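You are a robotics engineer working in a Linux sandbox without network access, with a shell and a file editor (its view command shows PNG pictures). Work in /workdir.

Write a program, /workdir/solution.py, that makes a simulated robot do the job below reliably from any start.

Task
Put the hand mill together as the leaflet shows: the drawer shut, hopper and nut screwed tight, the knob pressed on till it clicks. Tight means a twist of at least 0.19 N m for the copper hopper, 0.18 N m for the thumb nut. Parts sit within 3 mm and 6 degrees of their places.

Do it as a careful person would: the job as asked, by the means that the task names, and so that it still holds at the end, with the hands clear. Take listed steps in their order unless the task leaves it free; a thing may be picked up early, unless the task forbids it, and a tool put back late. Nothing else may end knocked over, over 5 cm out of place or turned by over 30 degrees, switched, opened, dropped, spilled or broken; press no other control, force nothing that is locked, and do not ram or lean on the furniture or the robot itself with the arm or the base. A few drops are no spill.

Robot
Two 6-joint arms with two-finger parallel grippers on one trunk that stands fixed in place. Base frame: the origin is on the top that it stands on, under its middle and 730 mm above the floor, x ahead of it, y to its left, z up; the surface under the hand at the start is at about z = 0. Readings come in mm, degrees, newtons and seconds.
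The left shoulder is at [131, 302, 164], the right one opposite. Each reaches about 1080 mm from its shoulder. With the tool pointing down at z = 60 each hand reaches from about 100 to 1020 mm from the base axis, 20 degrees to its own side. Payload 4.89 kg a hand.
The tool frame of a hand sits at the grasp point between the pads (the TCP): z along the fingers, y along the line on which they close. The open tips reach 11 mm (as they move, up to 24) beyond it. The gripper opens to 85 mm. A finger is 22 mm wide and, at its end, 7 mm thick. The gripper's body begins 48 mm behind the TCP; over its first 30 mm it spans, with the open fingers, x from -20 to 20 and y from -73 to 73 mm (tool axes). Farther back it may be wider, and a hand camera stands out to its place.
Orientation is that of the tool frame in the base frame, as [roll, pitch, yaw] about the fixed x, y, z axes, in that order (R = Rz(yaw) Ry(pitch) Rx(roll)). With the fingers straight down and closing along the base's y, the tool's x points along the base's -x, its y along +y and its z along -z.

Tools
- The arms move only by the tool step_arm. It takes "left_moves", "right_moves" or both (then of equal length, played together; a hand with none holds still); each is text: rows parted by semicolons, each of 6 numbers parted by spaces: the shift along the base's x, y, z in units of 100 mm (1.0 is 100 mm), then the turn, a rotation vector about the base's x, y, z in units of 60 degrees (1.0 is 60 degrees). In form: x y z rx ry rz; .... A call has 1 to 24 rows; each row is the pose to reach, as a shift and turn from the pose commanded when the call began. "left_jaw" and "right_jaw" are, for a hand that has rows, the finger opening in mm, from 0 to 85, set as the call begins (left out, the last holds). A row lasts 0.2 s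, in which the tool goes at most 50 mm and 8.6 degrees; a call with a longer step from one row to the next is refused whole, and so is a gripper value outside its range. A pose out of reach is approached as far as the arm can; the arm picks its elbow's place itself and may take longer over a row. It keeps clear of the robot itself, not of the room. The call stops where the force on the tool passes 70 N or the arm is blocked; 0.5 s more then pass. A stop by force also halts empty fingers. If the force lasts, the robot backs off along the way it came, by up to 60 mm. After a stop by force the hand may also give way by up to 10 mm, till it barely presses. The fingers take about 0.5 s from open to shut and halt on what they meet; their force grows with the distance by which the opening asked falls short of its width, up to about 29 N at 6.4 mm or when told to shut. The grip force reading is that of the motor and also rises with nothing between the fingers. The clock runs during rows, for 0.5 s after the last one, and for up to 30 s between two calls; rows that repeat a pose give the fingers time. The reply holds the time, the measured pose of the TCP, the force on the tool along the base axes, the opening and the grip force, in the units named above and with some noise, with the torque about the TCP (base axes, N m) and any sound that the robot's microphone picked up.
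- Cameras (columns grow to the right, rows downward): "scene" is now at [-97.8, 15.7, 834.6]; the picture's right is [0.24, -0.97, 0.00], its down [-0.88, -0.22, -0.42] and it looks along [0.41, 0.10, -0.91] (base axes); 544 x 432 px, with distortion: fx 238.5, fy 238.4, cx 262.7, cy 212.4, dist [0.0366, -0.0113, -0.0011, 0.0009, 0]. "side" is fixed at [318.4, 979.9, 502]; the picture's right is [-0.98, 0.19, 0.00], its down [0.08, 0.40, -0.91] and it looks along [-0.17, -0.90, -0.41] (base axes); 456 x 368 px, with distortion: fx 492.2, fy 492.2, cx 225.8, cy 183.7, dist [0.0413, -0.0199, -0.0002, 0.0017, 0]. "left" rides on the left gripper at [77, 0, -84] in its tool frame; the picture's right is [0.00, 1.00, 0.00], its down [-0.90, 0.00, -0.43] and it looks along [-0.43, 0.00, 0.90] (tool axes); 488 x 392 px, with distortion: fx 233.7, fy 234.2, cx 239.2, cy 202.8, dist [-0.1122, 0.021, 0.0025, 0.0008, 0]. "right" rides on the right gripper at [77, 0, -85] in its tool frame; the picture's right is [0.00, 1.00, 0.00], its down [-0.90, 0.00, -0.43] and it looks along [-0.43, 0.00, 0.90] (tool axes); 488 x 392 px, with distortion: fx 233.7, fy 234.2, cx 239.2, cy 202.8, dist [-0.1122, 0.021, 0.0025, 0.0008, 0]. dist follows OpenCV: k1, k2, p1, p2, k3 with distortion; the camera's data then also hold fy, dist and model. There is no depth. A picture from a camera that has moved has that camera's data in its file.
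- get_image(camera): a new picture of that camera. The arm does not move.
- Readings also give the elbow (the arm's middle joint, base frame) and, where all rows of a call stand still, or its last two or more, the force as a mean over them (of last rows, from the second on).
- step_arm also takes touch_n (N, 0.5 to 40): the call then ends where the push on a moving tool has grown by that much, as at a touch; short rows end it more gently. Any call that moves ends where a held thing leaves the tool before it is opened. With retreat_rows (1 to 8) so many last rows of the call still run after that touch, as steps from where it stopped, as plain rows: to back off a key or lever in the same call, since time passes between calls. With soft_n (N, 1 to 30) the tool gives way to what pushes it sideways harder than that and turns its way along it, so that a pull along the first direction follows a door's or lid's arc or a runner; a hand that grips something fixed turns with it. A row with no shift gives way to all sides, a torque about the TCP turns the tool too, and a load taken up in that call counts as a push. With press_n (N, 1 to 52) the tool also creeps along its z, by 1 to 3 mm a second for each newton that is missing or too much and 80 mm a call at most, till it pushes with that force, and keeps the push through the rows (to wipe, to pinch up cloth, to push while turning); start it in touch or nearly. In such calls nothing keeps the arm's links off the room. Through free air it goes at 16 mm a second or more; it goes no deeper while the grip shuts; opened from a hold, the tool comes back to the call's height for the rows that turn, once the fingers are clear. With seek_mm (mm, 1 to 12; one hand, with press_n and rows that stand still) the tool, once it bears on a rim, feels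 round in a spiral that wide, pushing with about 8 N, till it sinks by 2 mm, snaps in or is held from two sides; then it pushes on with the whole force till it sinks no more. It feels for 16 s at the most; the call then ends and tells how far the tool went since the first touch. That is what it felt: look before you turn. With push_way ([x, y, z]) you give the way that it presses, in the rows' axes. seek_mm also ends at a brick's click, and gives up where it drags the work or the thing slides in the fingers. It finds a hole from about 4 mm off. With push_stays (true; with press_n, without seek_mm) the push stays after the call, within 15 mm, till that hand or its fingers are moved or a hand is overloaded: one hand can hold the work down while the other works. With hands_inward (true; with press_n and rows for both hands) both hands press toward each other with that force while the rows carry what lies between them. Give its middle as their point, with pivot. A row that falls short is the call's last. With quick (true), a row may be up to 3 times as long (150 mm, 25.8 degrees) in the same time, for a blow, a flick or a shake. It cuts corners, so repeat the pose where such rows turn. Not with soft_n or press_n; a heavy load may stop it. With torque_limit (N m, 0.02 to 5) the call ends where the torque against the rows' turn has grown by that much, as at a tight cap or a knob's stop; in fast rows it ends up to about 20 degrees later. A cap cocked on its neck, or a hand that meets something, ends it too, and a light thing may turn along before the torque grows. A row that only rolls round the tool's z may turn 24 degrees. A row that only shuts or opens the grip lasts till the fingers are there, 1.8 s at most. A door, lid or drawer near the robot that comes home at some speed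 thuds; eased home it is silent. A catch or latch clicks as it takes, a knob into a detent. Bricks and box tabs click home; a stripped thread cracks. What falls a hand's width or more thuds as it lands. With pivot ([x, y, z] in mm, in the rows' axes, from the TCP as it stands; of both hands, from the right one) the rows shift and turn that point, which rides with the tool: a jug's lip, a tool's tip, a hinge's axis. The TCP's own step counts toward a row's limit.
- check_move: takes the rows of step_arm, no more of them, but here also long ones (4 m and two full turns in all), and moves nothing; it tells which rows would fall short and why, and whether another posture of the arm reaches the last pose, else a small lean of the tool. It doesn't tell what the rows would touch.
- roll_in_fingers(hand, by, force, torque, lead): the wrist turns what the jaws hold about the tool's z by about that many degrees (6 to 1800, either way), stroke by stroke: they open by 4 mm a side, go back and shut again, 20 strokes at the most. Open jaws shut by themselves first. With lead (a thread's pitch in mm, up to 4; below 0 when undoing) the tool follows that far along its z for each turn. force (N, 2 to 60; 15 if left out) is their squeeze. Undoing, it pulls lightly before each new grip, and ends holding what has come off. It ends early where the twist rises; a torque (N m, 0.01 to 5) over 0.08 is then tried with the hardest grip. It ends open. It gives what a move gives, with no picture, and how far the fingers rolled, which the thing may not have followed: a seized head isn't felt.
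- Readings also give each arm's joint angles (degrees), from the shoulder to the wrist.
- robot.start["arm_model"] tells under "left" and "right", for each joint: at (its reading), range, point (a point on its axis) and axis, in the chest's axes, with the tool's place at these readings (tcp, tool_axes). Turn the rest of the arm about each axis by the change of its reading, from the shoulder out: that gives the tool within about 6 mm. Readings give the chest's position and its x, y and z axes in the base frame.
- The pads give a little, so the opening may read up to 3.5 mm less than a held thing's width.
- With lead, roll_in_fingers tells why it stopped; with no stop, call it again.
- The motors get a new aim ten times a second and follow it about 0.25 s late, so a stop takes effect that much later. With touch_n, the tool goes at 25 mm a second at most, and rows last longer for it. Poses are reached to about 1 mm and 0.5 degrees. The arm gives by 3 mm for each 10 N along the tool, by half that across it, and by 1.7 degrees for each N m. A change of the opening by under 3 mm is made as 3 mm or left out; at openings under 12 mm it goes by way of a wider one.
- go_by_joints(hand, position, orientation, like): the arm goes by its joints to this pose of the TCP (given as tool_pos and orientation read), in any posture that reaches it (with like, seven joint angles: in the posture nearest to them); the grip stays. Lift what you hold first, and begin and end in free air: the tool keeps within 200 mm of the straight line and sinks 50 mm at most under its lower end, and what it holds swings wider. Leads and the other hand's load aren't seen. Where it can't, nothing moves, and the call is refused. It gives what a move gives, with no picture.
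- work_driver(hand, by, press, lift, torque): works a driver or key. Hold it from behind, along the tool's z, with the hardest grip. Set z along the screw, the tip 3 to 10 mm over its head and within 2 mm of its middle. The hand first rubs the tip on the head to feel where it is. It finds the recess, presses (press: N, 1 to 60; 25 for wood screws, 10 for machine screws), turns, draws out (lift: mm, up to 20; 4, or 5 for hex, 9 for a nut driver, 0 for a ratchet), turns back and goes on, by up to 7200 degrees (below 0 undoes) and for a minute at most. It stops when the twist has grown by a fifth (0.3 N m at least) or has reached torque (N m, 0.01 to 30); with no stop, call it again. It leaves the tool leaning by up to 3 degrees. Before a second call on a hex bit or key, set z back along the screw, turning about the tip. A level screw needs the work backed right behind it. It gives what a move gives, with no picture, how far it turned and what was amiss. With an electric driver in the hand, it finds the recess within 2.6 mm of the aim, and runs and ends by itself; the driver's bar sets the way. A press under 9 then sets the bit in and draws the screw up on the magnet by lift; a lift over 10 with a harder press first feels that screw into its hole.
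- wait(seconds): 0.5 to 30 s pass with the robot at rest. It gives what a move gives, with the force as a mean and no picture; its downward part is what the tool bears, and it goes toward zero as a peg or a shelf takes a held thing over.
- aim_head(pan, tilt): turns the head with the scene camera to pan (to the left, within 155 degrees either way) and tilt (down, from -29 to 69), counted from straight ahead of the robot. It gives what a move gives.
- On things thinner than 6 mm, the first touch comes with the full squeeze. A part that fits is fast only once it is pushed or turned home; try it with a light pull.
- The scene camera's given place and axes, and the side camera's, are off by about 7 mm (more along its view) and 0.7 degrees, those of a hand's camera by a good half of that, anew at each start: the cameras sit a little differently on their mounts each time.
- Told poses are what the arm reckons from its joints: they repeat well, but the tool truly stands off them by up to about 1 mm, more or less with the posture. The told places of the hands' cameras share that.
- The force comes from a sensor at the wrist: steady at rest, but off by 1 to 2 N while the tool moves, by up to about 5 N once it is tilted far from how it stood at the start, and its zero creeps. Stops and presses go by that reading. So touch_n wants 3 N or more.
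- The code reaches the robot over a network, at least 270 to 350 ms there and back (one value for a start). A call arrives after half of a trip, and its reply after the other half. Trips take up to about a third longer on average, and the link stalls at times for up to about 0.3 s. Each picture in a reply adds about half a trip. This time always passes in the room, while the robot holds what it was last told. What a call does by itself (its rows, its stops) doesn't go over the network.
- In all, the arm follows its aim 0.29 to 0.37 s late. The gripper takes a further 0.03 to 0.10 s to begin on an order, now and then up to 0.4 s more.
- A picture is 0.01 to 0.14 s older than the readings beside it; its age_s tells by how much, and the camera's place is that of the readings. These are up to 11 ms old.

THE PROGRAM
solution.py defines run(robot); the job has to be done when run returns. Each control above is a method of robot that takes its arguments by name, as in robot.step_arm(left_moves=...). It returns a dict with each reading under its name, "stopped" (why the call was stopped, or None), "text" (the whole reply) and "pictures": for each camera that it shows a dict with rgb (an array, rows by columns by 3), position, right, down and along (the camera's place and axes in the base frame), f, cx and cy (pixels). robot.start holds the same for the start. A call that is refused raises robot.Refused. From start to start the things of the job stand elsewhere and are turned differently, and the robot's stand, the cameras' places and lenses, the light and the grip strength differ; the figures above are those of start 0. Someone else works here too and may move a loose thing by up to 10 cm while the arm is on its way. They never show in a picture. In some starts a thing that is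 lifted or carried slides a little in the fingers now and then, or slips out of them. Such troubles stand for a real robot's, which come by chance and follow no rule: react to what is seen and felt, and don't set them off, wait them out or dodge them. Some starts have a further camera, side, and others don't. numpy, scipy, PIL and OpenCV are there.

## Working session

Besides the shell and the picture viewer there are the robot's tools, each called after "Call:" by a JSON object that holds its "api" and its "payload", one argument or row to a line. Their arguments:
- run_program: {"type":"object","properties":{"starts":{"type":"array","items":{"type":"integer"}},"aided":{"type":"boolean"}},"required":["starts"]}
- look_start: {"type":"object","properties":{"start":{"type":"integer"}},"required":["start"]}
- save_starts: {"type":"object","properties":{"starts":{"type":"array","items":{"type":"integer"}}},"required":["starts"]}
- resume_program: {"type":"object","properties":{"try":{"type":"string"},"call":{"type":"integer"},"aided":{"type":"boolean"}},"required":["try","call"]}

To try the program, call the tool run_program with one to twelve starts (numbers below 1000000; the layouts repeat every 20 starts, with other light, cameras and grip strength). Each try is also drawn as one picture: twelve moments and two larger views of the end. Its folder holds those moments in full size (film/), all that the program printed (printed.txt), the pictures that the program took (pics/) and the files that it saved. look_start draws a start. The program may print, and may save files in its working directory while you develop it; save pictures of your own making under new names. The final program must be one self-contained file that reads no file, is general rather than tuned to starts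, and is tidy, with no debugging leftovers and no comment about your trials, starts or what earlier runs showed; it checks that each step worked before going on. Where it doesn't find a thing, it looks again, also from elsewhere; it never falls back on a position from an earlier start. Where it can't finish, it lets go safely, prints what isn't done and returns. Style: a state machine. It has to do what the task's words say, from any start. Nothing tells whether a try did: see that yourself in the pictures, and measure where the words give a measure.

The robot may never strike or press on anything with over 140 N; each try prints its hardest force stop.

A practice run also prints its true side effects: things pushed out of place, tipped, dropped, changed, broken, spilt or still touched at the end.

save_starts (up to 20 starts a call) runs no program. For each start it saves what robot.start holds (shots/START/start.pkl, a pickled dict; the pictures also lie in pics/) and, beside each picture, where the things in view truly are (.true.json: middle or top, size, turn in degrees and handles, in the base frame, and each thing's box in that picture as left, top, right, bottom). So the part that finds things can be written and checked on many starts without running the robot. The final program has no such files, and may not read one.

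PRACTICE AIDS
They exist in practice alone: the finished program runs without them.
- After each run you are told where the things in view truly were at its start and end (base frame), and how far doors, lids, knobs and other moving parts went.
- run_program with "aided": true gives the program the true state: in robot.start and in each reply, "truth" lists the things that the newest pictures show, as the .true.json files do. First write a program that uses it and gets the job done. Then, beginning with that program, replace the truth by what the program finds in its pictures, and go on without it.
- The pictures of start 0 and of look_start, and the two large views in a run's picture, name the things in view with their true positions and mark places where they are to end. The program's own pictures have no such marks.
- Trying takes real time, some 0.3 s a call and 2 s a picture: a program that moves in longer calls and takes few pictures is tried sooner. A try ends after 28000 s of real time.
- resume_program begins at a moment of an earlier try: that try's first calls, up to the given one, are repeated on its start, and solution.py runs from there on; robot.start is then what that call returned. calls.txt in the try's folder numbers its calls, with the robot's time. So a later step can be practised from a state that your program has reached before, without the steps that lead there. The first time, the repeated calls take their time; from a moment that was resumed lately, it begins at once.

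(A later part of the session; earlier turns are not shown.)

```bash
cd /workdir; cat src/50_motion* src/25_parts*
```

```text
# ======================================================================================
# Motion: the arms, the room that they have, and the paths that they take.
# ======================================================================================

JOINT_WEIGHTS = np.array([1, 1, 0.8, 0.5, 0.5, 0.3])
OUT_OF_REACH = 'out of reach'


class Hitch(Exception):
    """A step did not go as planned."""


@dataclass
class Load:
    """A part in a hand, with its pose in the tool frame and its width between the pads."""
    part: Part
    hold: np.ndarray
    width: float


class Arm:
    """An arm with its hand: readings, the camera's mount, the load, and moves along given poses."""

    def __init__(self, rig, name, side):
        self.rig, self.name, self.side = rig, name, side
        start = rig.robot.start
        chest = frame(start['chest position'], start['chest axes'][2], start['chest axes'][0])
        self.linkage = Linkage(start['arm_model'][name], chest, side)
        self.mount = np.eye(4)
        self.load = None
        self.home = shift(420, -350 * side, 420) @ turn(180 * Y)
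        self.waiting = self.linkage.posture(self.home)   # where it is counted on to be while the other arm works

    def reading(self, key):
        return np.array(self.rig.readings[f'{self.name}_{key}'], float)

    @property
    def pose(self):
        T = shift(self.reading('tool_pos'))
        T[:3, :3] = Rotation.from_euler('xyz', self.reading('orientation'), degrees=True).as_matrix()
        return T

    @property
    def posture(self):
        return self.reading('joint angles')[[0, 1, 3, 4, 5, 6]]

    @property
    def gap(self):
        return float(np.clip(self.reading('finger_gap'), 0, 85))

    def rows(self, poses):
        here = self.pose
        return ';'.join(' '.join(f'{v:.5f}' for v in np.r_[(place_of(T) - place_of(here)) / 100,
                                                          turn_vector(T @ inverse(here)) / 60]) for T in poses)

    def follow(self, poses, jaw=None, **options):
        """Go through poses that lie a row apart; returns why the arm stopped early, or None."""
        if jaw is not None:
            options[f'{self.name}_jaw'] = float(np.clip(jaw, 0, 85))
        for first in range(0, len(poses), 20):
            rows = {f'{self.name}_moves': self.rows(poses[first:first + 20])}
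            reply = self.rig.call('step_arm', **rows, **options)
            if self.load and ('left the tool' in reply['text'] or self.gap < self.load.width - 6):
                part, self.load = self.load.part, None
                self.rig.last_seen[part] = place_of(self.pose)
                raise Hitch(f'the {part.name} slipped out of the fingers')
            if reply['stopped'] or OUT_OF_REACH in reply['text']:
                return reply['stopped'] or OUT_OF_REACH
        return None

    def line(self, T, pace=25.0, **options):
        """Go straight to a pose, by about `pace` mm a row."""
        here = self.pose
        count = max(norm(place_of(T) - place_of(here)) / pace, norm(turn_vector(T @ inverse(here))) / 6, 1)
        count = int(np.ceil(count))
        return self.follow([blend(here, T, (k + 1) / count) for k in range(count)], **options)

    def stay(self, rows=3, **options):
        return self.follow([self.pose] * rows, **options)

    def settle(self, T):
        """Go straight to a pose and take out what the arm misses it by."""
        for _ in range(3):
            stop = self.line(T, 10)
            if stop or norm(place_of(T) - place_of(self.pose)) < 0.25:
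                break
        return stop

    def strain(self, T):
        """How awkward a pose is for this arm; None if it is out of reach."""
        posture = self.linkage.posture(T)
        if posture is None:
            return None
        _, _, elbow, _, bend, roll = posture
        return ((roll / 110) ** 2 + ((bend - 90) / 35) ** 2 + max(elbow - 140, 35 - elbow, 0) / 8
                + max(T[1, 3] * self.side + 50, 0) / 80)

    @contextlib.contextmanager
    def stationed(self, T):
        """Count on this arm for a while to wait at a pose."""
        usual, self.waiting = self.waiting, self.linkage.posture(T)
        try:
            yield
        finally:
            self.waiting = usual

    def look(self):
        picture = self.rig.call('get_image', camera=self.name)['pictures'][self.name]
        return View(picture, self.pose, self.mount, self.screens())

    def screens(self):
        """What of the robot can stand in this hand's sight."""
        found = []
        for arm in self.rig.arms:
            links = arm.linkage
            far = links.owner < (5 if arm is self else 8)
            found += [(gripper(round(arm.gap)), arm.pose),
                      (Balls(links.balls(arm.posture)[0][0, far], links.radii[far] + 5), np.eye(4))]
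        return found


class Rig:
    """The robot, and what is known to stand around it."""

    MARGIN = 10.0   # between the arms and things
    SAG = 15.0      # more than that under a load, which may slide down in the fingers

    def __init__(self, robot):
        self.robot, self.readings, self.reply = robot, dict(robot.start), robot.start
        self.arms = [Arm(self, 'left', -1), Arm(self, 'right', 1)]
        self.things = {'pole': (POLE, np.eye(4))}
        self.things.update({f'{arm.name} foot': (FOOT, shift(arm.linkage.base * (1, 1, 0))) for arm in self.arms})
        self.bounds = np.array([(-1000.0, -600.0, 0.0), (650.0, 600.0, 1100.0)])
        self.chance = np.random.default_rng(0)
        self.heard = []
        self.last_seen = {}   # per part, where it was last known to be

    def call(self, control, **arguments):
        try:
            self.reply = getattr(self.robot, control)(**arguments)
        except self.robot.Refused as refusal:
            raise Hitch(f'{control} was refused: {refusal}')
        self.readings.update(self.reply)
        self.heard += [line for line in self.reply['text'].splitlines() if line.startswith('heard')]
        return self.reply

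    @contextlib.contextmanager
    def supposing(self, **changes):
        """Reckon for a while with things placed otherwise; None leaves a thing out."""
        real = self.things
        self.things = {name: placed for name, placed in {**real, **changes}.items() if placed}
        try:
            yield
        finally:
            self.things = real

    def other(self, arm):
        return self.arms[arm is self.arms[0]]

    def nearer_first(self, place):
        return sorted(self.arms, key=lambda arm: place[1] * arm.side)

    def employ(self, arm):
        """Have the other arm wait where it is counted on to be."""
        other = self.other(arm)
        if abs(other.posture - other.waiting).max() > 5:
            self.travel(other, other.linkage.poses(other.waiting)[0])

    def arm_room(self, arm, postures, partner=None, whole=True, load=None):
        """For each posture, by how much the arm stays outside all margins.

        `partner` is the other arm's posture. Unless `whole`, hand and load are left to closer checks.
        """
        links, other, load = arm.linkage, self.other(arm), load or arm.load
        balls, poses = links.balls(postures)
        others = other.linkage.balls(other.posture if partner is None else partner)[0]
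        room = np.minimum(links.own_room(balls), links.mutual_room(balls, others, whole))
        moving = (links.owner >= 2) & ((links.owner < 8) | whole)
        balls, radii = balls[:, moving], links.radii[moving]
        if whole and load:
            hull = load.part.model.hull
            points = carry_all(poses, carry(load.hold, hull[::len(hull) // 40 + 1]))
            balls = np.hstack([balls, points, points - self.SAG * Z])
            radii = np.r_[radii, np.full(2 * points.shape[1], 4.0)]
        gaps = np.minimum(balls - self.bounds[0], self.bounds[1] - balls).min(-1)
        for model, T in self.things.values():
            gaps = np.minimum(gaps, model.gap_within(carry(inverse(T), balls), 100))
        return np.minimum(room, (gaps - radii).min(1) - self.MARGIN)

    def route(self, arm, goal, caution=0.0):
        """Postures from the present one to the goal, between which the joints can move evenly."""
        links, ends = arm.linkage, np.array([arm.posture, goal])
        rooms = np.minimum(self.arm_room(arm, ends), caution) - 2

        def advance(a, b):
            """The last free posture on the way from a to b. Only near the ends may it have as little room as they."""
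            line = between(a, b, 1.0)
            least = [np.interp(np.linalg.norm((line - end) * JOINT_WEIGHTS, axis=1), (4, 20), (room, caution - 2))
                     for end, room in zip(ends, rooms)]
            free = self.arm_room(arm, line) >= np.minimum(*least)
            free &= (abs(line[:, 4] - 90) < 72) & (line[:, 2] > 12)
            return b if free.all() else line[max(free.argmin() - 3, 0)]

        def grow(tree, aim):
            """Trees are lists of branches, each of which runs from the root to a tip."""
            branch = min(tree, key=lambda branch: norm((branch[-1] - aim) * JOINT_WEIGHTS))
            tree.append(branch + [advance(branch[-1], aim)])
            return tree[-1]

        if rooms[1] < -4:
            return None
        raised = [links.posture(shift(0, 0, up) @ T) for up in (60, 130, 220) for T in links.poses(ends)]
        aims = [goal] + [q for q in raised if q is not None]
        trees = [[[end]] for end in ends]
        for attempt in range(400):
            aim = aims[attempt] if attempt < len(aims) else np.clip(
                aims[self.chance.integers(len(aims))] + self.chance.normal(size=6) * 16 / JOINT_WEIGHTS,
                links.limits[:, 0] + 5, links.limits[:, 1] - 5)
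            side = attempt // 2 % 2 if attempt >= len(aims) else max(attempt - 1, 0) % 2
            first = grow(trees[side], aim)
            second = grow(trees[1 - side], first[-1])
            if second[-1] is first[-1]:
                path = first + second[-2::-1]
                return shortened(path[::-1] if side else path, lambda a, b: advance(a, b) is b)
        return None

    def gets_to(self, arm, T, jaw=None):
        """Take the hand through free air to a pose; returns False if there is no way.

        Where the robot shies from itself, the hand goes back a little, and a way with wider margins is tried.
        """
        goal = arm.linkage.posture(T)
        for caution in () if goal is None else (0, 15, 35):
            path = self.route(arm, goal, caution)
            if path is None:
                break
            poses = [arm.pose] + paced(arm.linkage, path, 30 if arm.load else 38) + [T]
            stop = arm.follow(poses[1:], jaw)
            if stop is None:
                return True
            reached = np.argmin([apart(pose, arm.pose)[0] + 5 * apart(pose, arm.pose)[1] for pose in poses])
            for pose in poses[max(reached - 2, 0):reached + 1][::-1]:
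                arm.line(pose)
            if stop != OUT_OF_REACH:
                raise Hitch(f'the {arm.name} arm was stopped on its way: {stop}')
        return False

    def travel(self, arm, T, jaw=None):
        if not self.gets_to(arm, T, jaw):
            raise Hitch(f'the {arm.name} arm finds no way')


def paced(linkage, path, pace):
    """The hand's poses along a path of postures, a row apart."""
    poses = linkage.poses(np.vstack([between(a, b, 0.2) for a, b in zip(path, path[1:])]))
    turns = Rotation.from_matrix(poses[1:, :3, :3] @ poses[:-1, :3, :3].transpose(0, 2, 1)).magnitude()
    steps = np.maximum(np.linalg.norm(np.diff(poses[:, :3, 3], axis=0), axis=1) / pace, np.degrees(turns) / 6.5)
    return list(poses[np.searchsorted(np.cumsum(steps), np.linspace(0, steps.sum(), int(steps.sum()) + 2)[1:-1])])


def between(a, b, step):
    return np.linspace(a, b, int(abs((b - a) * JOINT_WEIGHTS).max() / step) + 2)


def shortened(path, joins):
    """Cut the corners of a path wherever `joins` allows the direct way."""
    for _ in range(2):
        points = [q for a, b in zip(path, path[1:]) for q in np.linspace(a, b, 5)[:-1]] + [path[-1]]
        path, at = [points[0]], 0
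        while at < len(points) - 1:
            at = next((k for k in range(len(points) - 1, at + 1, -1) if joins(points[at], points[k])), at + 1)
            path.append(points[at])
        path.reverse()
    return path
# ======================================================================================
# The things on the table. A part's frame has its origin under its axis, and z up as in the mill.
# ======================================================================================

BOARD_TOP = 12.0
BOARD = Model(Box(BLUE, (-130, 130), (-310, 310), (0, BOARD_TOP)))
LEAFLET = Model(Box(PAPER, (0, 2), (-210, 210), (0, 297), shift(0, 0, 6) @ turn(30 * Y)))   # origin: under its foot
EASEL = Model(Box(PAPER, (0, 120), (-210, 210), (-8, 299), shift(0, 0, 6) @ turn(30 * Y)))   # with what props it up

SOCKET = np.array([66.0, -30.0, 12.0])
STAND = Model(Box(BLACK, (-79, 79), (-99, 69), (0, 12)), Box(WALNUT, (-49.4, 49.4), (-49.6, 51.3), (46.3, 61.7)),
              Box(WALNUT, (-47.7, -29.3), (-49.8, 49.8), (12, 46.3)),
              Box(WALNUT, (29.3, 47.7), (-49.8, 49.8), (12, 46.3)),
              Box(WALNUT, (-29.3, 29.3), (45, 49.8), (12, 46.3)),
              tube(BLACK, 16.5, 31.8, 61.7, 68), tube(BRASS, 23, 26, 68, 75.5),
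              tube(BLACK, 7.75, 11.4, 0, 21, shift(SOCKET)))
DRAWER = Model(Box(BEECH, (-27.9, -25), (-36, 53.9), (0, 32)), Box(BEECH, (25, 27.9), (-36, 53.9), (0, 32)),
               Box(BEECH, (-25, 25), (51.2, 53.9), (0, 32)), Box(BEECH, (-25, 25), (-36, 51.2), (0, 3)),
               Box(BEECH, (-30.6, 30.6), (-41.6, -36), (0, 34.7)),
               Lathe(BRASS, [(0, 0), (4, 0), (4, 5.7), (8.2, 5.7), (8.2, 19), (0, 19)], shift(0, -41.6, 19) @ turn(90 * X)))
SPINDLE = Model(Lathe(STEEL, [(0, 0), (15.8, 0), (15.8, 5), (6.1, 26.5), (6.1, 80.5), (4.1, 80.5), (4.1, 98),
                              (2.9, 98), (2.9, 110), (0, 110)]))
RING = Model(tube(CERAMIC, 16.9, 22.45, 0, 23.4))
HOPPER = Model(tube(COPPER, 26.4, 28.85, 0, 59.4))
LID = Model(Lathe(WALNUT, [(6.5, 0), (25.8, 0), (25.8, 6), (28.6, 6), (28.6, 17.7), (6.5, 17.7)]))
COLLAR = Model(tube(BRASS, 5.2, 15.7, 0, 9.8))
CRANK_PIN = np.array([78.0, 0.0, 9.0])
CRANK = Model(Box(RED, (-10.9, 10.9), (-10.9, 10.9), (0, 9)), Box(BLACK, (-3.6, 3.6), (-3.6, 3.6), (-0.05, 9.05)),
              Box(RED, (10.9, 86.6), (-6.9, 6.9), (1, 8.5)), rod(STEEL, 2.6, -0.5, 12, shift(CRANK_PIN)))
NUT = Model(Lathe(BRASS, [(0, 11), (3.3, 11), (3.3, 0), (12.9, 0), (12.9, 11.8), (10.9, 14.4), (6, 16.3), (0, 17)]))
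KNOB = Model(Lathe(BEECH, [(0, 13), (3.3, 13), (3.3, 0), (10.8, 0), (10.8, 13), (13.6, 16.7), (14, 26.7), (7, 31.2),
                           (0, 32)]))
BRUSH = Model(rod(BEECH, 6.8, 0, 49.7), rod(STEEL, 6.9, 49.7, 57.8),
              Lathe(BRISTLE, [(0, 57.8), (6.85, 57.8), (9.1, 74.8), (0, 74.8)]))


@dataclass(frozen=True, eq=False)
class Hold:
    """A line on which the pads can meet a part. In the frame `at` it runs along z, and the pads close along y."""
    width: float
    span: tuple      # where the line begins and ends
    heights: tuple   # the points on it to take the part by, best first
    at: np.ndarray = field(default_factory=lambda: np.eye(4))


@dataclass(frozen=True, eq=False)
class Part:
    name: str
    model: Model
    seat: tuple          # where it belongs, in the stand's frame
    entry: tuple         # from the seat to where it is let go, to the mouth of its fit, and to free air
    holds: tuple         # the first is for setting it in; the others only serve to shift it
    rests: tuple         # the turns in which it can lie on a flat top: upright, a quarter turn from that, others
    round: bool = True
    blind: bool = False  # only a blind hole tells its underside from its top

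    @property
    def width(self):
        return self.holds[0].width


def about_y(*angles):
    return tuple(Y * angle for angle in angles)


def above(*heights):
    return tuple(Z * height for height in heights)


# In the order of the leaflet.
PARTS = {part.name: part for part in (
    Part('drawer', DRAWER, (0, -13.9, 12), tuple(np.array([(0, -41, 0.8), (0, -98, 0.8), (0, -98, 20)])),
         (Hold(56, (0, 32), (18,), shift(0, -20, 0) @ turn(90 * Z)),
          Hold(32, (-28, 28), (20, -20), frame((0, 0, 16), X, Y))),
         (Y * 0, X * -90, Y * 90, Y * -90, Y * 180), round=False),
    Part('spindle', SPINDLE, (0, 0, 62), above(0, 16, 26), (Hold(12.2, (28, 80), (62, 50)),), about_y(0, 97)),
    Part('ring', RING, (0, 0, 68), above(0, 11, 114), (Hold(45, (0, 24), (18, 13)),), about_y(0, 90)),
    Part('hopper', HOPPER, (0, 0, 68), above(6, 11, 114), (Hold(58, (0, 60), (52, 40)),), about_y(0, 90)),
    Part('lid', LID, (0, 0, 122), above(0, 52, 62), (Hold(57.6, (6, 17.8), (13,)),), about_y(0, 90, 180)),
    Part('collar', COLLAR, (0, 0, 142), above(0, 32, 42), (Hold(31.8, (0, 9.5), (5.5,)),), about_y(0, 90)),
    Part('crank', CRANK, (0, 0, 151.5), above(0, 23, 33),
         (Hold(22, (0, 9), (5.5,)), Hold(13.8, (1, 8.5), (5.5,), shift(33, 0, 0)),
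          Hold(5.2, (1.5, 12), (6,), shift(CRANK_PIN) @ turn(90 * Z)),
          Hold(9, (-11, 11), (3, -3), frame((0, 0, 4.5), Y, X))),
         (Y * 0, Y * -90, X * 90, X * -90, Y * 187.7), round=False),
    Part('nut', NUT, (0, 0, 160.5), above(6, 14, 30), (Hold(26, (0, 13), (7,)),), about_y(0, 90, 180), blind=True),
    Part('knob', KNOB, (CRANK_PIN[0], 0, 160.5), above(0, 15, 32), (Hold(28, (17, 27), (22,)),), about_y(0, 81, 180)),
    Part('brush', BRUSH, tuple(SOCKET), above(0, 24, 34), (Hold(13.8, (0, 57), (44, 36)),), about_y(0, 88)))}
```

```bash
cd /workdir; cat src/55_bench* src/30_robot*
```

```text
# ======================================================================================
# The bench: what is known of the table and the mill, and the looks that keep it true.
# ======================================================================================

def pointing(place, yaw=0.0, lean=0.0):
    """A tool pose with the fingers down, turned by `yaw`, then leant so that the camera's side rises."""
    return shift(place) @ turn(Z * yaw) @ turn(Y * (180 + lean))


def viewpoint(target, yaw, lean, away):
    """The tool pose at which the camera sees a target from this far, well clear of the fingers."""
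    T = pointing((0, 0, 0), yaw, lean)
    return shift(target - carry(T @ CAMERA @ turn(X * 14), Z * away)) @ T


def block(xs, ys, zs, at=None):
    """A space that the arms keep out of while it is not known what stands there."""
    return Model(Box(BACKDROP, xs, ys, zs, at))


class Bench:
    # For the left arm; the right one mirrors them. Sweeps: x and y from the board's middle, yaw, lean.
    SWEEPS = ((50, 330, 0, 0), (-60, 330, 90, 0), (-190, 100, -30, 10), (-100, 290, -150, 5))
    ROUND_VIEWS = ((-150, 0), (-80, -30), (0, -25), (80, 0), (-60, 30))
    SIDES, LOW_SIDES = ((-110, -15), (0, -20), (110, -15)), ((-100, 25), (0, -20), (100, 25))
    FIRM = ('spindle', 'ring', 'hopper', 'lid', 'collar')   # parts that mark the mill's axis once they are in
    # How stiffly the mill holds a part, along and about the part's axes, where it is not just free to rise.
    PLAY = {'drawer': (3, 0.01, 100, 100, 100, 3), 'crank': (30, 30, 0.3, 10, 0.5, 0.01),
            'knob': (3, 3, 0.1, 3, 3, 100), 'brush': (10, 10, 0.1, 0.3, 0.3, 100)}

    def __init__(self, rig):
        self.rig = rig
        self.seated = []      # names of the parts that are in the mill
        self.proof = {}       # per loose part, the views that show it as it lies
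        self.studied = set()  # (part, arm) where that arm has seen it from close by
        self.ground = None

    # ---- What is known ----

    def pose(self, name):
        return self.rig.things[name][1]

    def middle(self, name):
        return carry(self.pose(name), self.rig.things[name][0].middle)

    def others(self, *names):
        """All known things but the named ones, and the parts in the hands."""
        held = [(arm.load.part.model, arm.pose @ arm.load.hold) for arm in self.rig.arms if arm.load]
        return held + [placed for name, placed in self.rig.things.items()
                       if name not in names and not name.startswith('unseen')]

    def note(self, part, T, views=(), seated=False):
        self.forget(part)
        self.rig.things.pop(f'unseen {part.name}', None)
        self.rig.things[part.name], self.proof[part] = (part.model, T), list(views)
        self.seated += [part.name] * seated

    def forget(self, part):
        if part.name in self.rig.things:
            self.rig.last_seen[part] = self.middle(part.name)
            del self.rig.things[part.name]
        self.seated = [name for name in self.seated if name != part.name]
        self.studied -= {(part, arm) for arm in self.rig.arms}

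    def doubt(self, part):
        """Have a part looked for anew. Till it is found, the arms keep clear of where it was."""
        if part.name in self.rig.things:
            self.rig.things[f'unseen {part.name}'] = self.rig.things[part.name]
            self.forget(part)

    def crank_turn(self):
        """Which way the crank points, in the stand's frame."""
        return bearing((inverse(self.pose('stand')) @ self.pose('crank'))[:3, 0])

    def seat(self, part, spin=0.0):
        """Where a part belongs. The knob's seat goes round with the crank."""
        around = self.crank_turn() if part.name == 'knob' else 0.0
        return self.pose('stand') @ turn(Z * around) @ shift(part.seat) @ turn(Z * spin)

    def entry(self, part, spin=0.0):
        """A part's poses on its way out of the mill."""
        return [shift(self.pose('stand')[:3, :3] @ offset) @ self.seat(part, spin) for offset in part.entry]

    def off_seat(self, part):
        """By how much a part in the mill misses its seat, in mm and in degrees of tilt."""
        T, seat = self.pose(part.name), self.seat(part)
        return norm(place_of(T) - place_of(seat)), angle_between(T[:3, 2], Z)

    def map_ground(self):
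        middle = place_of(self.pose('board'))[:2]
        supports = [self.rig.things[name] for name in ('board', 'stand', *self.seated)]
        supports += [(LEAFLET, T) for model, T in self.rig.things.values() if model is EASEL]
        self.ground = Ground(middle - (420, 600), middle + (300, 600), supports)

    # ---- Looking ----

    def look_at(self, arm, target, yaw, lean, away):
        """A list with one view of the target, from as near to the wanted side as the arm gets; else empty."""
        self.rig.employ(arm)
        changes = itertools.product((0, 30, 60), (0, -20, 20, -40, 40), (0, -10, 10, 25))
        for farther, turned, leant in sorted(changes, key=lambda c: c[0] / 30 + abs(c[1]) / 20 + abs(c[2]) / 10):
            T = viewpoint(target, yaw + turned, lean + leant, away + farther)
            posture = arm.linkage.posture(T)
            if posture is not None and self.rig.arm_room(arm, posture)[0] > 0 and self.rig.gets_to(arm, T):
                return [arm.look()]
        return []

    def look_around(self, target, away, arms=None, sides=SIDES):
        """Views of a target from several sides, by the first arm that gets more than one."""
        views, turned = [], self.rig.chance.uniform(-20, 20)
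        for arm in arms or self.rig.nearer_first(target):
            for yaw, lean in sides:
                views += self.look_at(arm, target, yaw + turned, lean, away)
            if len(views) > 1:
                break
        return views

    def look_over(self, arm, scatter=0.0):
        """Views of the arm's half of the table."""
        views, mirror = [], -arm.side
        for x, y, yaw, lean in self.SWEEPS + self.rig.chance.normal(size=(4, 4)) * scatter * (1, 1, 1, 0.2):
            views += self.look_at(arm, carry(self.pose('board'), (x, y * mirror, -BOARD_TOP)), yaw * mirror, lean, 330)
        return views

    # ---- The first survey ----

    def survey(self):
        """Find board, stand, leaflets and parts, and calibrate both hand cameras on the way."""
        things, views = self.rig.things, []
        things['unseen parts'] = block((215, 900), (-900, 900), (0, 130)), np.eye(4)
        things['unseen back'] = block((480, 900), (-900, 900), (0, 270)), np.eye(4)
        self.find_board_and_stand()
        for arm in self.rig.arms:
            views += self.look_over(arm)
            for yaw, lean in self.ROUND_VIEWS:
                views += self.look_at(arm, self.middle('stand'), -yaw * arm.side, lean, 245)
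            self.calibrate(arm, [view for view in views if view.mount is arm.mount])
        things['board'] = BOARD, fit(BOARD, self.pose('board'), views, (8, 5, 3, 2), UPRIGHT, self.others('board'))
        self.find_leaflets(views)
        self.find(list(PARTS.values()), views)
        del things['unseen parts']

    def find_board_and_stand(self):
        rig, views = self.rig, []
        for x, y, z, yaw in ((330, 260, 420, 0), (360, 170, 480, 25), (300, 330, 470, -30)):
            for arm in rig.arms:
                rig.travel(arm, pointing((x, -y * arm.side, z), -yaw * arm.side))
            views += [arm.look() for arm in rig.arms]
            board = scan_upright(BOARD, range(-12, 13, 3), 300 * X, 260, views, Ground((0, 0), (9, 9), []))
            ground = Ground((-120, -600), (700, 600), [(BOARD, board.pose)])
            stand = scan_upright(STAND, range(0, 360, 10), place_of(board.pose), 130, views, ground)
            if min(board.score, stand.score) > 0.15:
                break
        else:
            raise Hitch('the board with the stand is not to be seen')
        rig.things.update(board=(BOARD, board.pose), stand=(STAND, stand.pose))
        rig.things['unseen back'] = block((0, 150), (-540, 540), (0, 305), shift(160, 0, 0) @ turn(30 * Y)), board.pose
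        x, y, _ = place_of(board.pose)
        rig.bounds[:, 1], rig.bounds[1, 0] = (y - 640, y + 690), x + 365

    def calibrate(self, arm, views):
        """Find how the hand's camera sits on its mount, from views of the stand from all sides and of the fingers."""
        stand = self.pose('stand')
        views = [view for view in views if len(Trace(view, STAND, stand).points) > 60]
        stand = fit(STAND, stand, views, (12, 10, 8, 6, 4, 3), UPRIGHT, mount=arm.mount)
        stand = fit(STAND, stand, views, (6, 4, 3, 2, 2), UPRIGHT, mount=arm.mount, marks=PAD_SIDES)
        if len(views) < 3 or judged(STAND, stand, views).score < 0.35:
            arm.mount[:] = np.eye(4)
            raise Hitch(f'the {arm.name} camera could not be calibrated')
        self.rig.things['stand'] = STAND, stand

    def find_leaflets(self, views):
        """Once both are found, they take the place of the space kept free for them."""
        ledge, found = Ground((0, 0), (9, 9), [(block((-9, 99), (-9, 99), (0, LEAFLET.low[2])), np.eye(4))]), {}
        for side in (-1, 1):
            place = carry(self.pose('board'), (250, 240 * side, 0))
            chosen = best_views(views, place + (-50, 0, 60), 150, [], 5)
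            leaflet = scan_upright(LEAFLET, range(-9, 10, 3), place, 90, chosen, ledge)
            if leaflet.score > 0.2:
                found[f'leaflet {side}'] = EASEL, leaflet.pose
        self.rig.things.update(found)
        if len(found) == 2:
            del self.rig.things['unseen back']

    # ---- Loose parts ----

    def find(self, parts, views=()):
        """Look for parts in the given views, round where they were last, then all over the table, and again."""
        def batches():
            yield views
            for part in [part for part in parts if part in self.rig.last_seen and len(parts) < 3]:
                yield self.look_around(self.rig.last_seen[part] * (1, 1, 0) + 20 * Z, 310)
            for scatter in (0, 40, 60):
                for arm in self.rig.arms:
                    yield self.look_over(arm, scatter) + self.look_around(self.middle('stand'), 300, [arm])

        self.map_ground()
        search = Search(self.ground, self.others())
        for batch in filter(None, batches()):
            search.add_views(batch)
            for part, sighting in search.find([part for part in parts if part.name not in self.rig.things]).items():
                if sighting.score > search.LIKELY:
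                    self.note(part, sighting.pose, sighting.views)
                    if sighting.score <= search.SURE and self.study(part, search=search):
                        search.add_things([self.rig.things[part.name]])
            if all(part.name in self.rig.things for part in parts):
                return
        raise Hitch('not to be seen: ' + ', '.join(part.name for part in parts if part.name not in self.rig.things))

    def study(self, part, arm=None, search=None):
        """Look at a loose part from close by and from several sides; returns whether it is there."""
        place = self.middle(part.name)
        views = self.look_around(place, 195, arm and [arm])
        close = Search(self.ground, self.others(part.name))
        close.add_views(views)
        refitted = fit(part.model, self.pose(part.name), views, (8, 5, 3, 2, 2), None, close.known)
        sighting = best_of([close.at(part, place, ways_to_lie(part)), close.settled(part, refitted, views)])
        if search:
            search.add_views(views)
        if views and sighting.score < 0.3:
            self.forget(part)
            return False
        if views:
            self.note(part, sighting.pose, views)
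        self.studied |= {(part, other) for other in self.rig.arms
                         if other is arm or any(view.mount is other.mount for view in views)}
        return True

    def refit(self, part, view):
        """Correct a part's pose by a new view; returns whether it still lies about where it did."""
        T, blockers = self.pose(part.name), self.others(part.name)
        views = [view] + [old for old in self.proof[part] if old.mount is view.mount]
        stiffness = UPRIGHT if self.ground.bears_flat(part, T) else np.eye(6) * 0.3
        T = fit(part.model, T, views, (8, 5, 3, 2, 2), stiffness, blockers)
        if len(Trace(view, part.model, T, blockers).points) > 15 and judged(part.model, T, [view], blockers).score < 0.2:
            self.forget(part)
            return False
        self.rig.things[part.name] = part.model, T
        return True

    def refit_load(self, arm, view):
        """Correct the held part's pose in the hand, in which it may have slid or swung between the pads."""
        load, arm.load = arm.load, None
        hand, model, blockers = arm.pose, load.part.model, self.others()
        arm.load = load
        T, pads = hand @ load.hold, carry(hand, (0, 0, fingertip(arm.gap) - 6))

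        def sighting(T, reaches, play):
            lever = hand[:3, :3].T @ (pads - carry(T, model.middle))
            return judged(model, fit(model, T, [view], reaches, stiffness_in(hand, play, lever), blockers), [view], blockers)

        slides = np.array([(x, 0, z) for x in range(-9, 10, 3) for z in range(-9, 28, 3)]) @ hand[:3, :3].T
        choices = [(turn_about(pads, hand[:3, 1] * swing) @ T, slides) for swing in range(-30, 31, 10)]
        loose = (0.05, 200, 0.1, 100, 0.05, 100)
        kept = sighting(T, (5, 3, 2, 2), (20, 200, 40, 100, 2, 100))
        slid = best_of([sighting(T, (16, 12, 8, 5, 3, 2, 2), loose)]
                       + [sighting(T, (6, 4, 2, 2), loose) for T in likeliest(model, choices, [view], blockers, 3)])
        load.hold = inverse(hand) @ (slid if slid.score > max(kept.score + 0.14, 0.45) else kept).pose

    # ---- The mill ----

    def mill(self):
        """The stand with the parts that mark its axis, as one model, and everything else."""
        names, stand = ['stand'] + [name for name in self.seated if name in self.FIRM], self.pose('stand')
        model = joined(*((self.rig.things[name][0], inverse(stand) @ self.pose(name)) for name in names))
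        return model, self.others(*names)

    def move_mill(self, stand):
        change = stand @ inverse(self.pose('stand'))
        for name in ['stand'] + self.seated:
            self.rig.things[name] = self.rig.things[name][0], change @ self.pose(name)

    def refit_mill(self, arm, views):
        """Correct the mill's pose. If it is not where it was, look for it; returns whether the views held."""
        model, blockers = self.mill()
        found = judged(model, fit(model, self.pose('stand'), views, (7, 4, 3, 2, 2), UPRIGHT, blockers), views, blockers)
        if found.score > 0.25:
            self.move_mill(found.pose)
            return True
        place, yaw = self.middle('stand'), round(bearing(self.pose('stand')[:3, 0]))
        views = self.look_around(place, 360, [arm])
        board = Ground(place[:2] - 300, place[:2] + 300, [self.rig.things['board']])
        found = scan_upright(model, range(yaw - 60, yaw + 61, 10), place, 130, views, board, self.others('stand', *self.seated))
        if found.score < 0.25:
            raise Hitch('the mill is not to be seen')
        self.move_mill(found.pose)
        self.map_ground()
        return False

    def sight_in_mill(self, part, views):
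        """Look for a part on its way into its seat. If it is there, note how it sits and return True.

        How far in it is, is taken as it was felt unless the views clearly show otherwise.
        """
        model, seat, blockers = part.model, self.seat(part), self.others(part.name)
        way, free = seat[:3, :3] @ unit(part.entry[1]), np.array(self.PLAY.get(part.name, (30, 30, 0.1, 3, 3, 100)))
        held = np.r_[np.maximum(free[:3], 30 * abs(unit(part.entry[1]))), free[3:]]
        shifts, turns = np.arange(-2.0, norm(part.entry[1]) + 4, 2)[:, None] * way, [np.eye(4)]
        if part.name == 'crank':
            turns = [turn(Z * spin) @ turn(Y * droop) for spin in range(0, 360, 4) for droop in (0, 7)]
            shifts, free = (0 * shifts[:1], held) if 'nut' in self.seated else (shifts, free)

        def sighting(T, play):
            T = fit(model, T, views, (5, 3, 2, 2), stiffness_in(T, play, -model.middle), blockers)
            return judged(model, T, views, blockers)

        found = best_of(sighting(T, free) for T in likeliest(model, [(seat @ R, shifts) for R in turns], views, blockers))
        if part.name in self.seated:
            T = self.pose(part.name).copy()
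            T[:3, 3] = place_of(seat) + way * max((place_of(T) - place_of(seat)) @ way, 0)
            felt, found = sighting(T, held), best_of([found, sighting(T, free)])
            found = found if found.score > max(felt.score + 0.08, 0.25) else felt
        if found.score > 0.2:
            self.note(part, found.pose, views, seated=True)
        return found.score > 0.2
# ======================================================================================
# The robot's own shape: grippers, arms and the head's pole.
# ======================================================================================

CAMERA = frame((76.8, 0, -84.7), (-0.4302, 0, 0.9027), Y)   # a hand's camera in its tool frame, as designed
PAD_LENGTH = 37.5
PAD_SIDES = Model(*(Box(PAPER, (10.95, 11), ys, (-26.5, 7.7)) for ys in ((-49.3, -44), (44, 49.3))))   # when open


def fingertip(gap):
    """How far the fingertips reach beyond the TCP at this opening."""
    return np.sqrt(57.5 ** 2 - (gap / 2 - 5.5) ** 2) - 33.5


def link(a, b, half_width, half_depth):
    """A bar of the finger linkage between two (y, z) points."""
    a, b = np.r_[0, a], np.r_[0, b]
    return Box(BLACK, (-half_width, half_width), (-half_depth, half_depth),
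               (-half_depth, norm(b - a) + half_depth), frame(a, b - a, X))


@functools.lru_cache(64)
def gripper(gap):
    """The hand with its camera, in the tool frame, at an opening of whole mm."""
    tip, half = fingertip(gap), gap / 2
    swing = np.arcsin((half - 5.5) / 57.5)
    knuckle = np.array([30.6, -83.5]) + 31.7 * np.array([np.cos(0.58 - swing), np.sin(0.58 - swing)])
    solids = [rod(BLACK, 38, -142, -94), Box(BLACK, (-20, 20), (-42, 42), (-96, -70)),
              Box(BLACK, (-20, 20), (-22, 22), (-70, -52)), Box(BLACK, (66, 98), (-14, 14), (-110, -78)),
              Box(BLACK, (30, 70), (-8, 8), (-124, -96)), Box(BLACK, (-56, -26), (-22, 22), (-118, -78))]
    for side in (-1, 1):
        flip = np.array([side, 1])
        inner, outer = (half + 7.5, tip - 44.5) * flip, (half + 25.5, tip - 51) * flip
        solids += [Box(BLACK, (-11, 11), sorted((side * half, side * (half + 7.5))), (tip - PAD_LENGTH, tip)),
                   link((13.2, -77.5) * flip, inner, 19.5, 6), link(knuckle * flip, outer, 14, 6),
                   link((30.6, -83.5) * flip, knuckle * flip, 14, 6),
                   link((half + 11, tip - 38) * flip, outer, 13.5, 5),
                   link((half + 8.5, tip - 8) * flip, (half + 11.5, tip - 38) * flip, 8.5, 3.5)]
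    return Model(*solids)


POLE = Model(rod(BLACK, 47, 0, 42), Box(BLACK, (-45, 45), (-30, 30), (42, 80)), Box(BLACK, (-90, 80), (-25, 25), (80, 112)),
             Box(BLACK, (-20, 20), (-16, 16), (108, 760)), Box(BLACK, (-190, -30), (-34, 34), (150, 760)),
             Box(BLACK, (-170, 40), (-90, 90), (760, 900)))

FOOT = Model(rod(BLACK, 76, 0, 100))

HAND_BALLS = np.array([(0, 0, -120, 42), (0, 0, -80, 44), (84, 0, -95, 26), (52, 0, -112, 24), (-48, 0, -91, 30)]
                      + [(0, side * y, z, r) for side in (-1, 1) for y, z, r in
                         ((52, -82, 24), (52, -48, 28), (20, -45, 26), (44, -18, 19), (44, 6, 17),
                          (16, -14, 19), (16, 12, 17))], float)


class Balls:
    """A row of balls that can stand in a camera's sight, like a Model."""

    def __init__(self, middles, radii):
        self.middles, self.radii = middles, radii
        self.middle = middles.mean(0)
        self.radius = (np.linalg.norm(middles - self.middle, axis=1) + radii).max()

    def cast(self, eye, rays):
        ahead = rays @ (self.middles - eye).T
        inside = self.radii ** 2 - ((self.middles - eye) ** 2).sum(1) + ahead ** 2
        depths = np.where((inside > 0) & (ahead > 0), ahead - np.sqrt(abs(inside)), np.inf)
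        return depths.min(1), depths.argmin(1)


class Linkage:
    """One arm's kinematics. Postures are its six joint angles; the left arm mirrors the right."""

    # The links as rows of balls: first and last point of the skeleton, radius and number of balls.
    LINKS = [(0, 1, 72, 2), (2, 3, 60, 3), (3, 4, 52, 9), (4, 5, 57, 3), (5, 6, 42, 9), (6, 7, 42, 4),
             (7, 8, 42, 3), (8, 9, 42, 3)]

    def __init__(self, description, chest, side):
        self.side = side
        points = carry(chest, description['point'])[[0, 1, 3, 4, 5, 6]]
        self.base, self.limits = points[0], np.array(description['range'])[[0, 1, 3, 4, 5, 6]]
        across = unit(points[1] - points[0])
        steps = np.diff(points, axis=0)
        self.offsets = steps[:4] @ across
        self.upper, self.fore = np.linalg.norm(steps[1:3] - np.outer(self.offsets[1:3], across), axis=1)
        self.wrist = norm(steps[4]) / np.sqrt(2)
        self.hand = self.wrist + norm(carry(chest, description['tcp']) - points[5])
        self.owner = np.repeat(np.arange(len(self.LINKS) + 1), [n for *_, n in self.LINKS] + [len(HAND_BALLS)])
        self.radii = np.r_[np.array([r for _, _, r, _ in self.LINKS])[self.owner[:-len(HAND_BALLS)]], HAND_BALLS[:, 3]]
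        hand, low = self.owner == 8, np.arange(len(self.owner)) < 8
        margins = np.select([np.outer(hand, self.owner == 0), np.outer(hand, low | (self.owner >= 6)), low], [6, 24, 39], 48)
        self.margins = np.minimum(margins, margins.T)   # between its balls and those of the other arm

    def skeleton(self, postures):
        """For each posture the points along the arm and the tool's pose."""
        pan, lift, elbow, pitch, bend, roll = np.radians(np.atleast_2d(postures)).T[:, :, None]
        ahead = X * np.cos(pan) + Y * np.sin(pan) * self.side
        left = np.cross(Z, ahead)
        across = left * self.side
        upper, fore, wrist = (ahead * np.sin(a) + Z * np.cos(a)
                              for a in (lift, lift + elbow, lift + elbow - pitch + np.pi / 2))
        z = across * np.cos(bend) + np.cross(left, wrist) * np.sin(bend)
        x = -wrist * np.cos(roll) - np.cross(z, wrist) * np.sin(roll) * self.side
        start = self.base + 0 * ahead
        steps = [across * self.offsets[0], upper * self.upper, across * self.offsets[1], fore * self.fore,
                 across * self.offsets[3], wrist * self.wrist, z * self.wrist]
        points = np.stack([start * (1, 1, 0) + 20 * Z, start - 60 * Z] + list(itertools.accumulate([start] + steps)), 1)
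        poses = np.tile(np.eye(4), (len(z), 1, 1))
        poses[:, :3] = np.stack([x, np.cross(z, x), z, points[:, -2] + z * self.hand], 2)
        return points, poses

    def poses(self, postures):
        return self.skeleton(postures)[1]

    def balls(self, postures):
        """For each posture the middles of the balls that cover the arm, and the tool's pose."""
        points, poses = self.skeleton(postures)
        rows = [points[:, a, None] + np.linspace(0, 1, n)[:, None] * (points[:, b] - points[:, a])[:, None]
                for a, b, _, n in self.LINKS]
        return np.concatenate(rows + [carry_all(poses, HAND_BALLS[:, :3])], 1), poses

    def posture(self, T):
        """The elbow-up posture for a tool pose; None where there is none away from limits and singularities."""
        x, z = T[:3, 0], T[:3, 2]
        centre, offset = place_of(T) - z * self.hand - self.base, self.offsets.sum()
        if norm(centre[:2]) < offset + 40:
            return None
        pan = bearing(centre) - self.side * np.degrees(np.arcsin(offset / norm(centre[:2])))
        ahead, left = heading(pan), heading(pan + 90)
        wrist = unit(np.cross(z, left))
        u, v = (centre - wrist * self.wrist) @ ahead, (centre - wrist * self.wrist) @ Z
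        cosine = (u * u + v * v - self.upper ** 2 - self.fore ** 2) / (2 * self.upper * self.fore)
        if not -1 < cosine < 0.96 or abs(z @ left) > 0.93:
            return None
        elbow = np.arccos(cosine)
        lift = np.arctan2(u, v) - np.arctan2(self.fore * np.sin(elbow), self.upper + self.fore * cosine)
        q = np.degrees([np.radians(pan * self.side), lift, elbow, lift + elbow + np.arctan2(wrist[2], wrist @ ahead),
                        np.arccos(z @ left * self.side), np.arctan2(np.cross(x, wrist) @ z, -x @ wrist) * self.side])
        return q if ((q > self.limits[:, 0] + 3) & (q < self.limits[:, 1] - 3)).all() else None

    def own_room(self, balls):
        """By how much the arm's far links stay outside the margins of its near ones, for each posture."""
        hand, wrist, near = self.owner == 8, (self.owner >= 5) & (self.owner < 8), self.owner <= 2
        return np.min([ball_gap(balls[:, a], self.radii[a], balls[:, b], self.radii[b], margin)
                       for a, b, margin in ((hand, near, 26), (wrist, near, 50), (hand, self.owner == 4, 20))], axis=0)

    def mutual_room(self, balls, others, hands=True):
        """By how much the arm stays outside the margins of the other one; its hand's are left out unless `hands`."""
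        skipped = np.outer(self.owner == 8, self.owner == 8) & (not hands)
        return ball_gap(balls, self.radii, others, self.radii, np.where(skipped, -np.inf, self.margins))


def carry_all(poses, points):
    return points @ poses[:, :3, :3].transpose(0, 2, 1) + poses[:, None, :3, 3]


def ball_gap(a, a_radii, b, b_radii, margins):
    """By how much two sets of balls are farther apart than their margins, for each posture."""
    squares = (a * a).sum(-1)[..., None] + (b * b).sum(-1)[..., None, :] - 2 * a @ np.swapaxes(b, -1, -2)
    return (np.sqrt(np.maximum(squares, 0)) - a_radii[:, None] - b_radii - margins).min((-1, -2))
```

```bash
cd /workdir; cat dev/st.py dev/why.py dev/t42.py dev/t46.py dev/lg.sh; ls runs/047_start37 | head -80
```

```text
# offline access to pickled states:  from st import *; job=state(run,n)
from fake import *
exec(compile(open('/workdir/dev/spy.py').read(),'spy','exec'))
def folder(run): return glob.glob(f"/workdir/runs/{run:03d}_*")[0] if isinstance(run,int) else "/workdir/runs/0"+run.replace("/","_start")
def state(run,n):
    global SPY
    SPY=Spy(Fake(9)); job=load_state(f'{folder(run)}/state_{n}.pkl'); SPY.robot.own=job.rig; return job
def view(job,run,n): return load_view(job,folder(run),n)
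print=_print
from dry import *
from st import *
import collections
def why(job,name,step=15):
    rig,b,pl=job.rig,job.bench,job.planner; part=PARTS[name]; P=b.pose(name); pl.near={name}
    print(name,place_of(P),'tilt %.0f'%angle_between(P[:3,2],Z))
    for arm in rig.arms:
        C=collections.Counter(); best=[]; L=arm.linkage
        for g in [g for h in part.holds for g in grips(part,h)][::3]:
            for spin in range(0,360 if part.round else 1,step):
                T=P@turn(Z*spin)@g.pose
                if not np.isfinite(slant_cost(T[None],1)[0]): continue
                q=L.posture(T)
                if q is None: C['noik']+=1; continue
                H=gripper(round(g.width+14))
                if carry(T,H.hull)[:,2].min()<1.2: C['table']+=1; continue
                bad=[n for n in rig.things if not pl.fits(H,T,1.2,2.5,among=[n])]
                if bad: C['hand:'+bad[0]]+=1; continue
                O=rig.other(arm); room=rig.arm_room(arm,q,O.waiting,False)[0]
                if room<0:
                    B=L.balls(q)[0]; own=L.own_room(B)[0]; mu=L.mutual_room(B,O.linkage.balls(O.waiting)[0],False)[0]
                    C['own' if own<0 else 'mutual' if mu<0 else 'room']+=1; best.append((round(room),round(own),round(mu),lean(T))); continue
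                t=pl.taking(arm,Load(part,inverse(g.pose),g.width),P@turn(Z*spin),2.5)
                C['ok' if t else 'wayout']+=1
        print(' ',arm.name,dict(C),sorted(best)[::-1][:4])
if __name__=='__main__':
    job=scene('start14'); job.bench.note(PARTS['drawer'],job.bench.seat(PARTS['drawer']),seated=True); why(job,'spindle')
from why import *
job=state('46/14',82); rig,b,pl=job.rig,job.bench,job.planner
print('stand',place_of(b.pose('stand')),bearing(b.pose('stand')[:3,0]),'board',place_of(b.pose('board')))
part=PARTS['drawer']; g=pl.seat_goals(part)[0]; print([place_of(T) for T in g.path]); pl.near={'drawer'}
for arm in rig.arms:
    C=collections.Counter()
    for grip in grips(part,part.holds[0]):
        load=Load(part,inverse(grip.pose),grip.width)
        if not np.isfinite(slant_cost((g.path[0]@grip.pose)[None],2)[0]): continue
        stroke=sampled([T@grip.pose for T in g.path])
        with rig.supposing(drawer=None):
            why_=None
            for T in stroke:
                q=arm.linkage.posture(T)
                if q is None: why_='noik'; break
                bad=[n for n in rig.things if not pl.fits(gripper(56),T,1.2,2.5,among=[n])]
                if bad: why_='hand:'+bad[0]; break
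                if rig.arm_room(arm,q,rig.other(arm).waiting,False)[0]<0:
                    L=arm.linkage; O=rig.other(arm); B=L.balls(q)[0]; own=L.own_room(B)[0]; mu=L.mutual_room(B,O.linkage.balls(O.waiting)[0],False)[0]
                    why_='own' if own<0 else 'mutual' if mu<0 else 'room'; break
                bad=[n for n in rig.things if n not in('board','stand') and not pl.fits(part.model,shift(0,0,3)@T@load.hold,2.5,among=[n])]
                if bad: why_='load:'+bad[0]; break
            if not why_: why_='ok' if pl.giving(arm,load,g) is not None else 'giving'
        C[why_]+=1
    print(arm.name,dict(C))
t0=time.time(); tk=pl.next_move(part); print(tk.load.part.name,tk.arm.name,bool(tk.aside),time.time()-t0)
from dry import *
from st import *
def cont(run,n,name,fix=None):
    job=state(run,n); b,pl=job.bench,job.planner; pl.whim=0; p=PARTS[name]; row=[]
    if fix: fix(job)
    for a in job.rig.arms: put(a,a.home); a.load=None
    fav=pl.direction_to_hold() if name=='crank' else None
    for k in range(7):
        t0=time.time(); tk=pl.next_move(p,fav)
        if tk is None: row.append('FAILED t%.0f'%(time.time()-t0)); break
        q=tk.load.part; b.forget(q)
        goal,clear=pl.placing(tk.arm,tk.load,tk.aside or pl.seat_goals(q,fav))
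        b.note(q,goal.path[0] if tk.aside else b.seat(q,goal.spin),seated=not tk.aside)
        row.append('%s%s %s %d>%d t%.0f'%(q.name[:3],'(aside %s)'%b.middle(q.name)[:2].round() if tk.aside else '',tk.arm.name[0],lean(tk.pose),lean(goal.path[0]@inverse(tk.load.hold)),time.time()-t0))
        if not tk.aside: break
    print(run,n,'|'.join(row),flush=True)
if __name__=='__main__':
    cont('46/16',100,'spindle'); cont('46/16',132,'spindle'); cont('46/13',283,'nut'); cont('46/18',309,'nut'); cont('41/0',354,'crank'); cont('46/14',53,'drawer')
    cont('46/14',53,'drawer',lambda job: job.bench.note(PARTS['spindle'],shift(-19,0,0)@job.bench.pose('spindle')))
#!/bin/bash
# lg.sh RUN START FROM TO : log lines between two call numbers
f=$(ls /workdir/runs/$(printf %03d $1)_start$2/log.txt)
awk -v a=$3 -v b=$4 '{ if (match($0,/#[0-9]+/)) n=substr($0,RSTART+1,RLENGTH-1)+0; if (n>=a && n<=b) print }' $f | grep -v "jaw': 0.0.*: None" | sed 's/stopped in row \([0-9]*\) ([a-z]* hand): the force on the tool changed by as[a-z ]*/touch r\1/; s/np.float64//g' | cut -c1-${5:-170}
calls.txt
film
film.png
load_107.pkl
load_145.pkl
load_173.pkl
load_199.pkl
load_244.pkl
load_274.pkl
load_309.pkl
load_327.pkl
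load_346.pkl
load_364.pkl
load_382.pkl
load_423.pkl
load_480.pkl
load_498.pkl
load_517.pkl
load_536.pkl
load_555.pkl
load_58.pkl
load_92.pkl
log.txt
pics
printed.txt
solution.py
state_0.pkl
state_122.pkl
state_133.pkl
state_159.pkl
state_187.pkl
state_213.pkl
state_229.pkl
state_259.pkl
state_289.pkl
state_296.pkl
state_313.pkl
state_331.pkl
state_350.pkl
state_368.pkl
state_386.pkl
state_393.pkl
state_402.pkl
state_409.pkl
state_427.pkl
state_433.pkl
state_44.pkl
state_443.pkl
state_449.pkl
state_459.pkl
state_465.pkl
state_484.pkl
state_502.pkl
state_521.pkl
state_540.pkl
state_559.pkl
state_62.pkl
state_71.pkl
state_77.pkl
state_96.pkl
view_107.pkl
view_11.pkl
view_122.pkl
view_125.pkl
view_13.pkl
view_133.pkl
view_135.pkl
view_145.pkl
view_15.pkl
view_159.pkl
view_162.pkl
view_17.pkl
view_173.pkl
view_187.pkl
view_189.pkl
view_19.pkl
view_199.pkl
view_21.pkl
view_213.pkl
view_216.pkl
```

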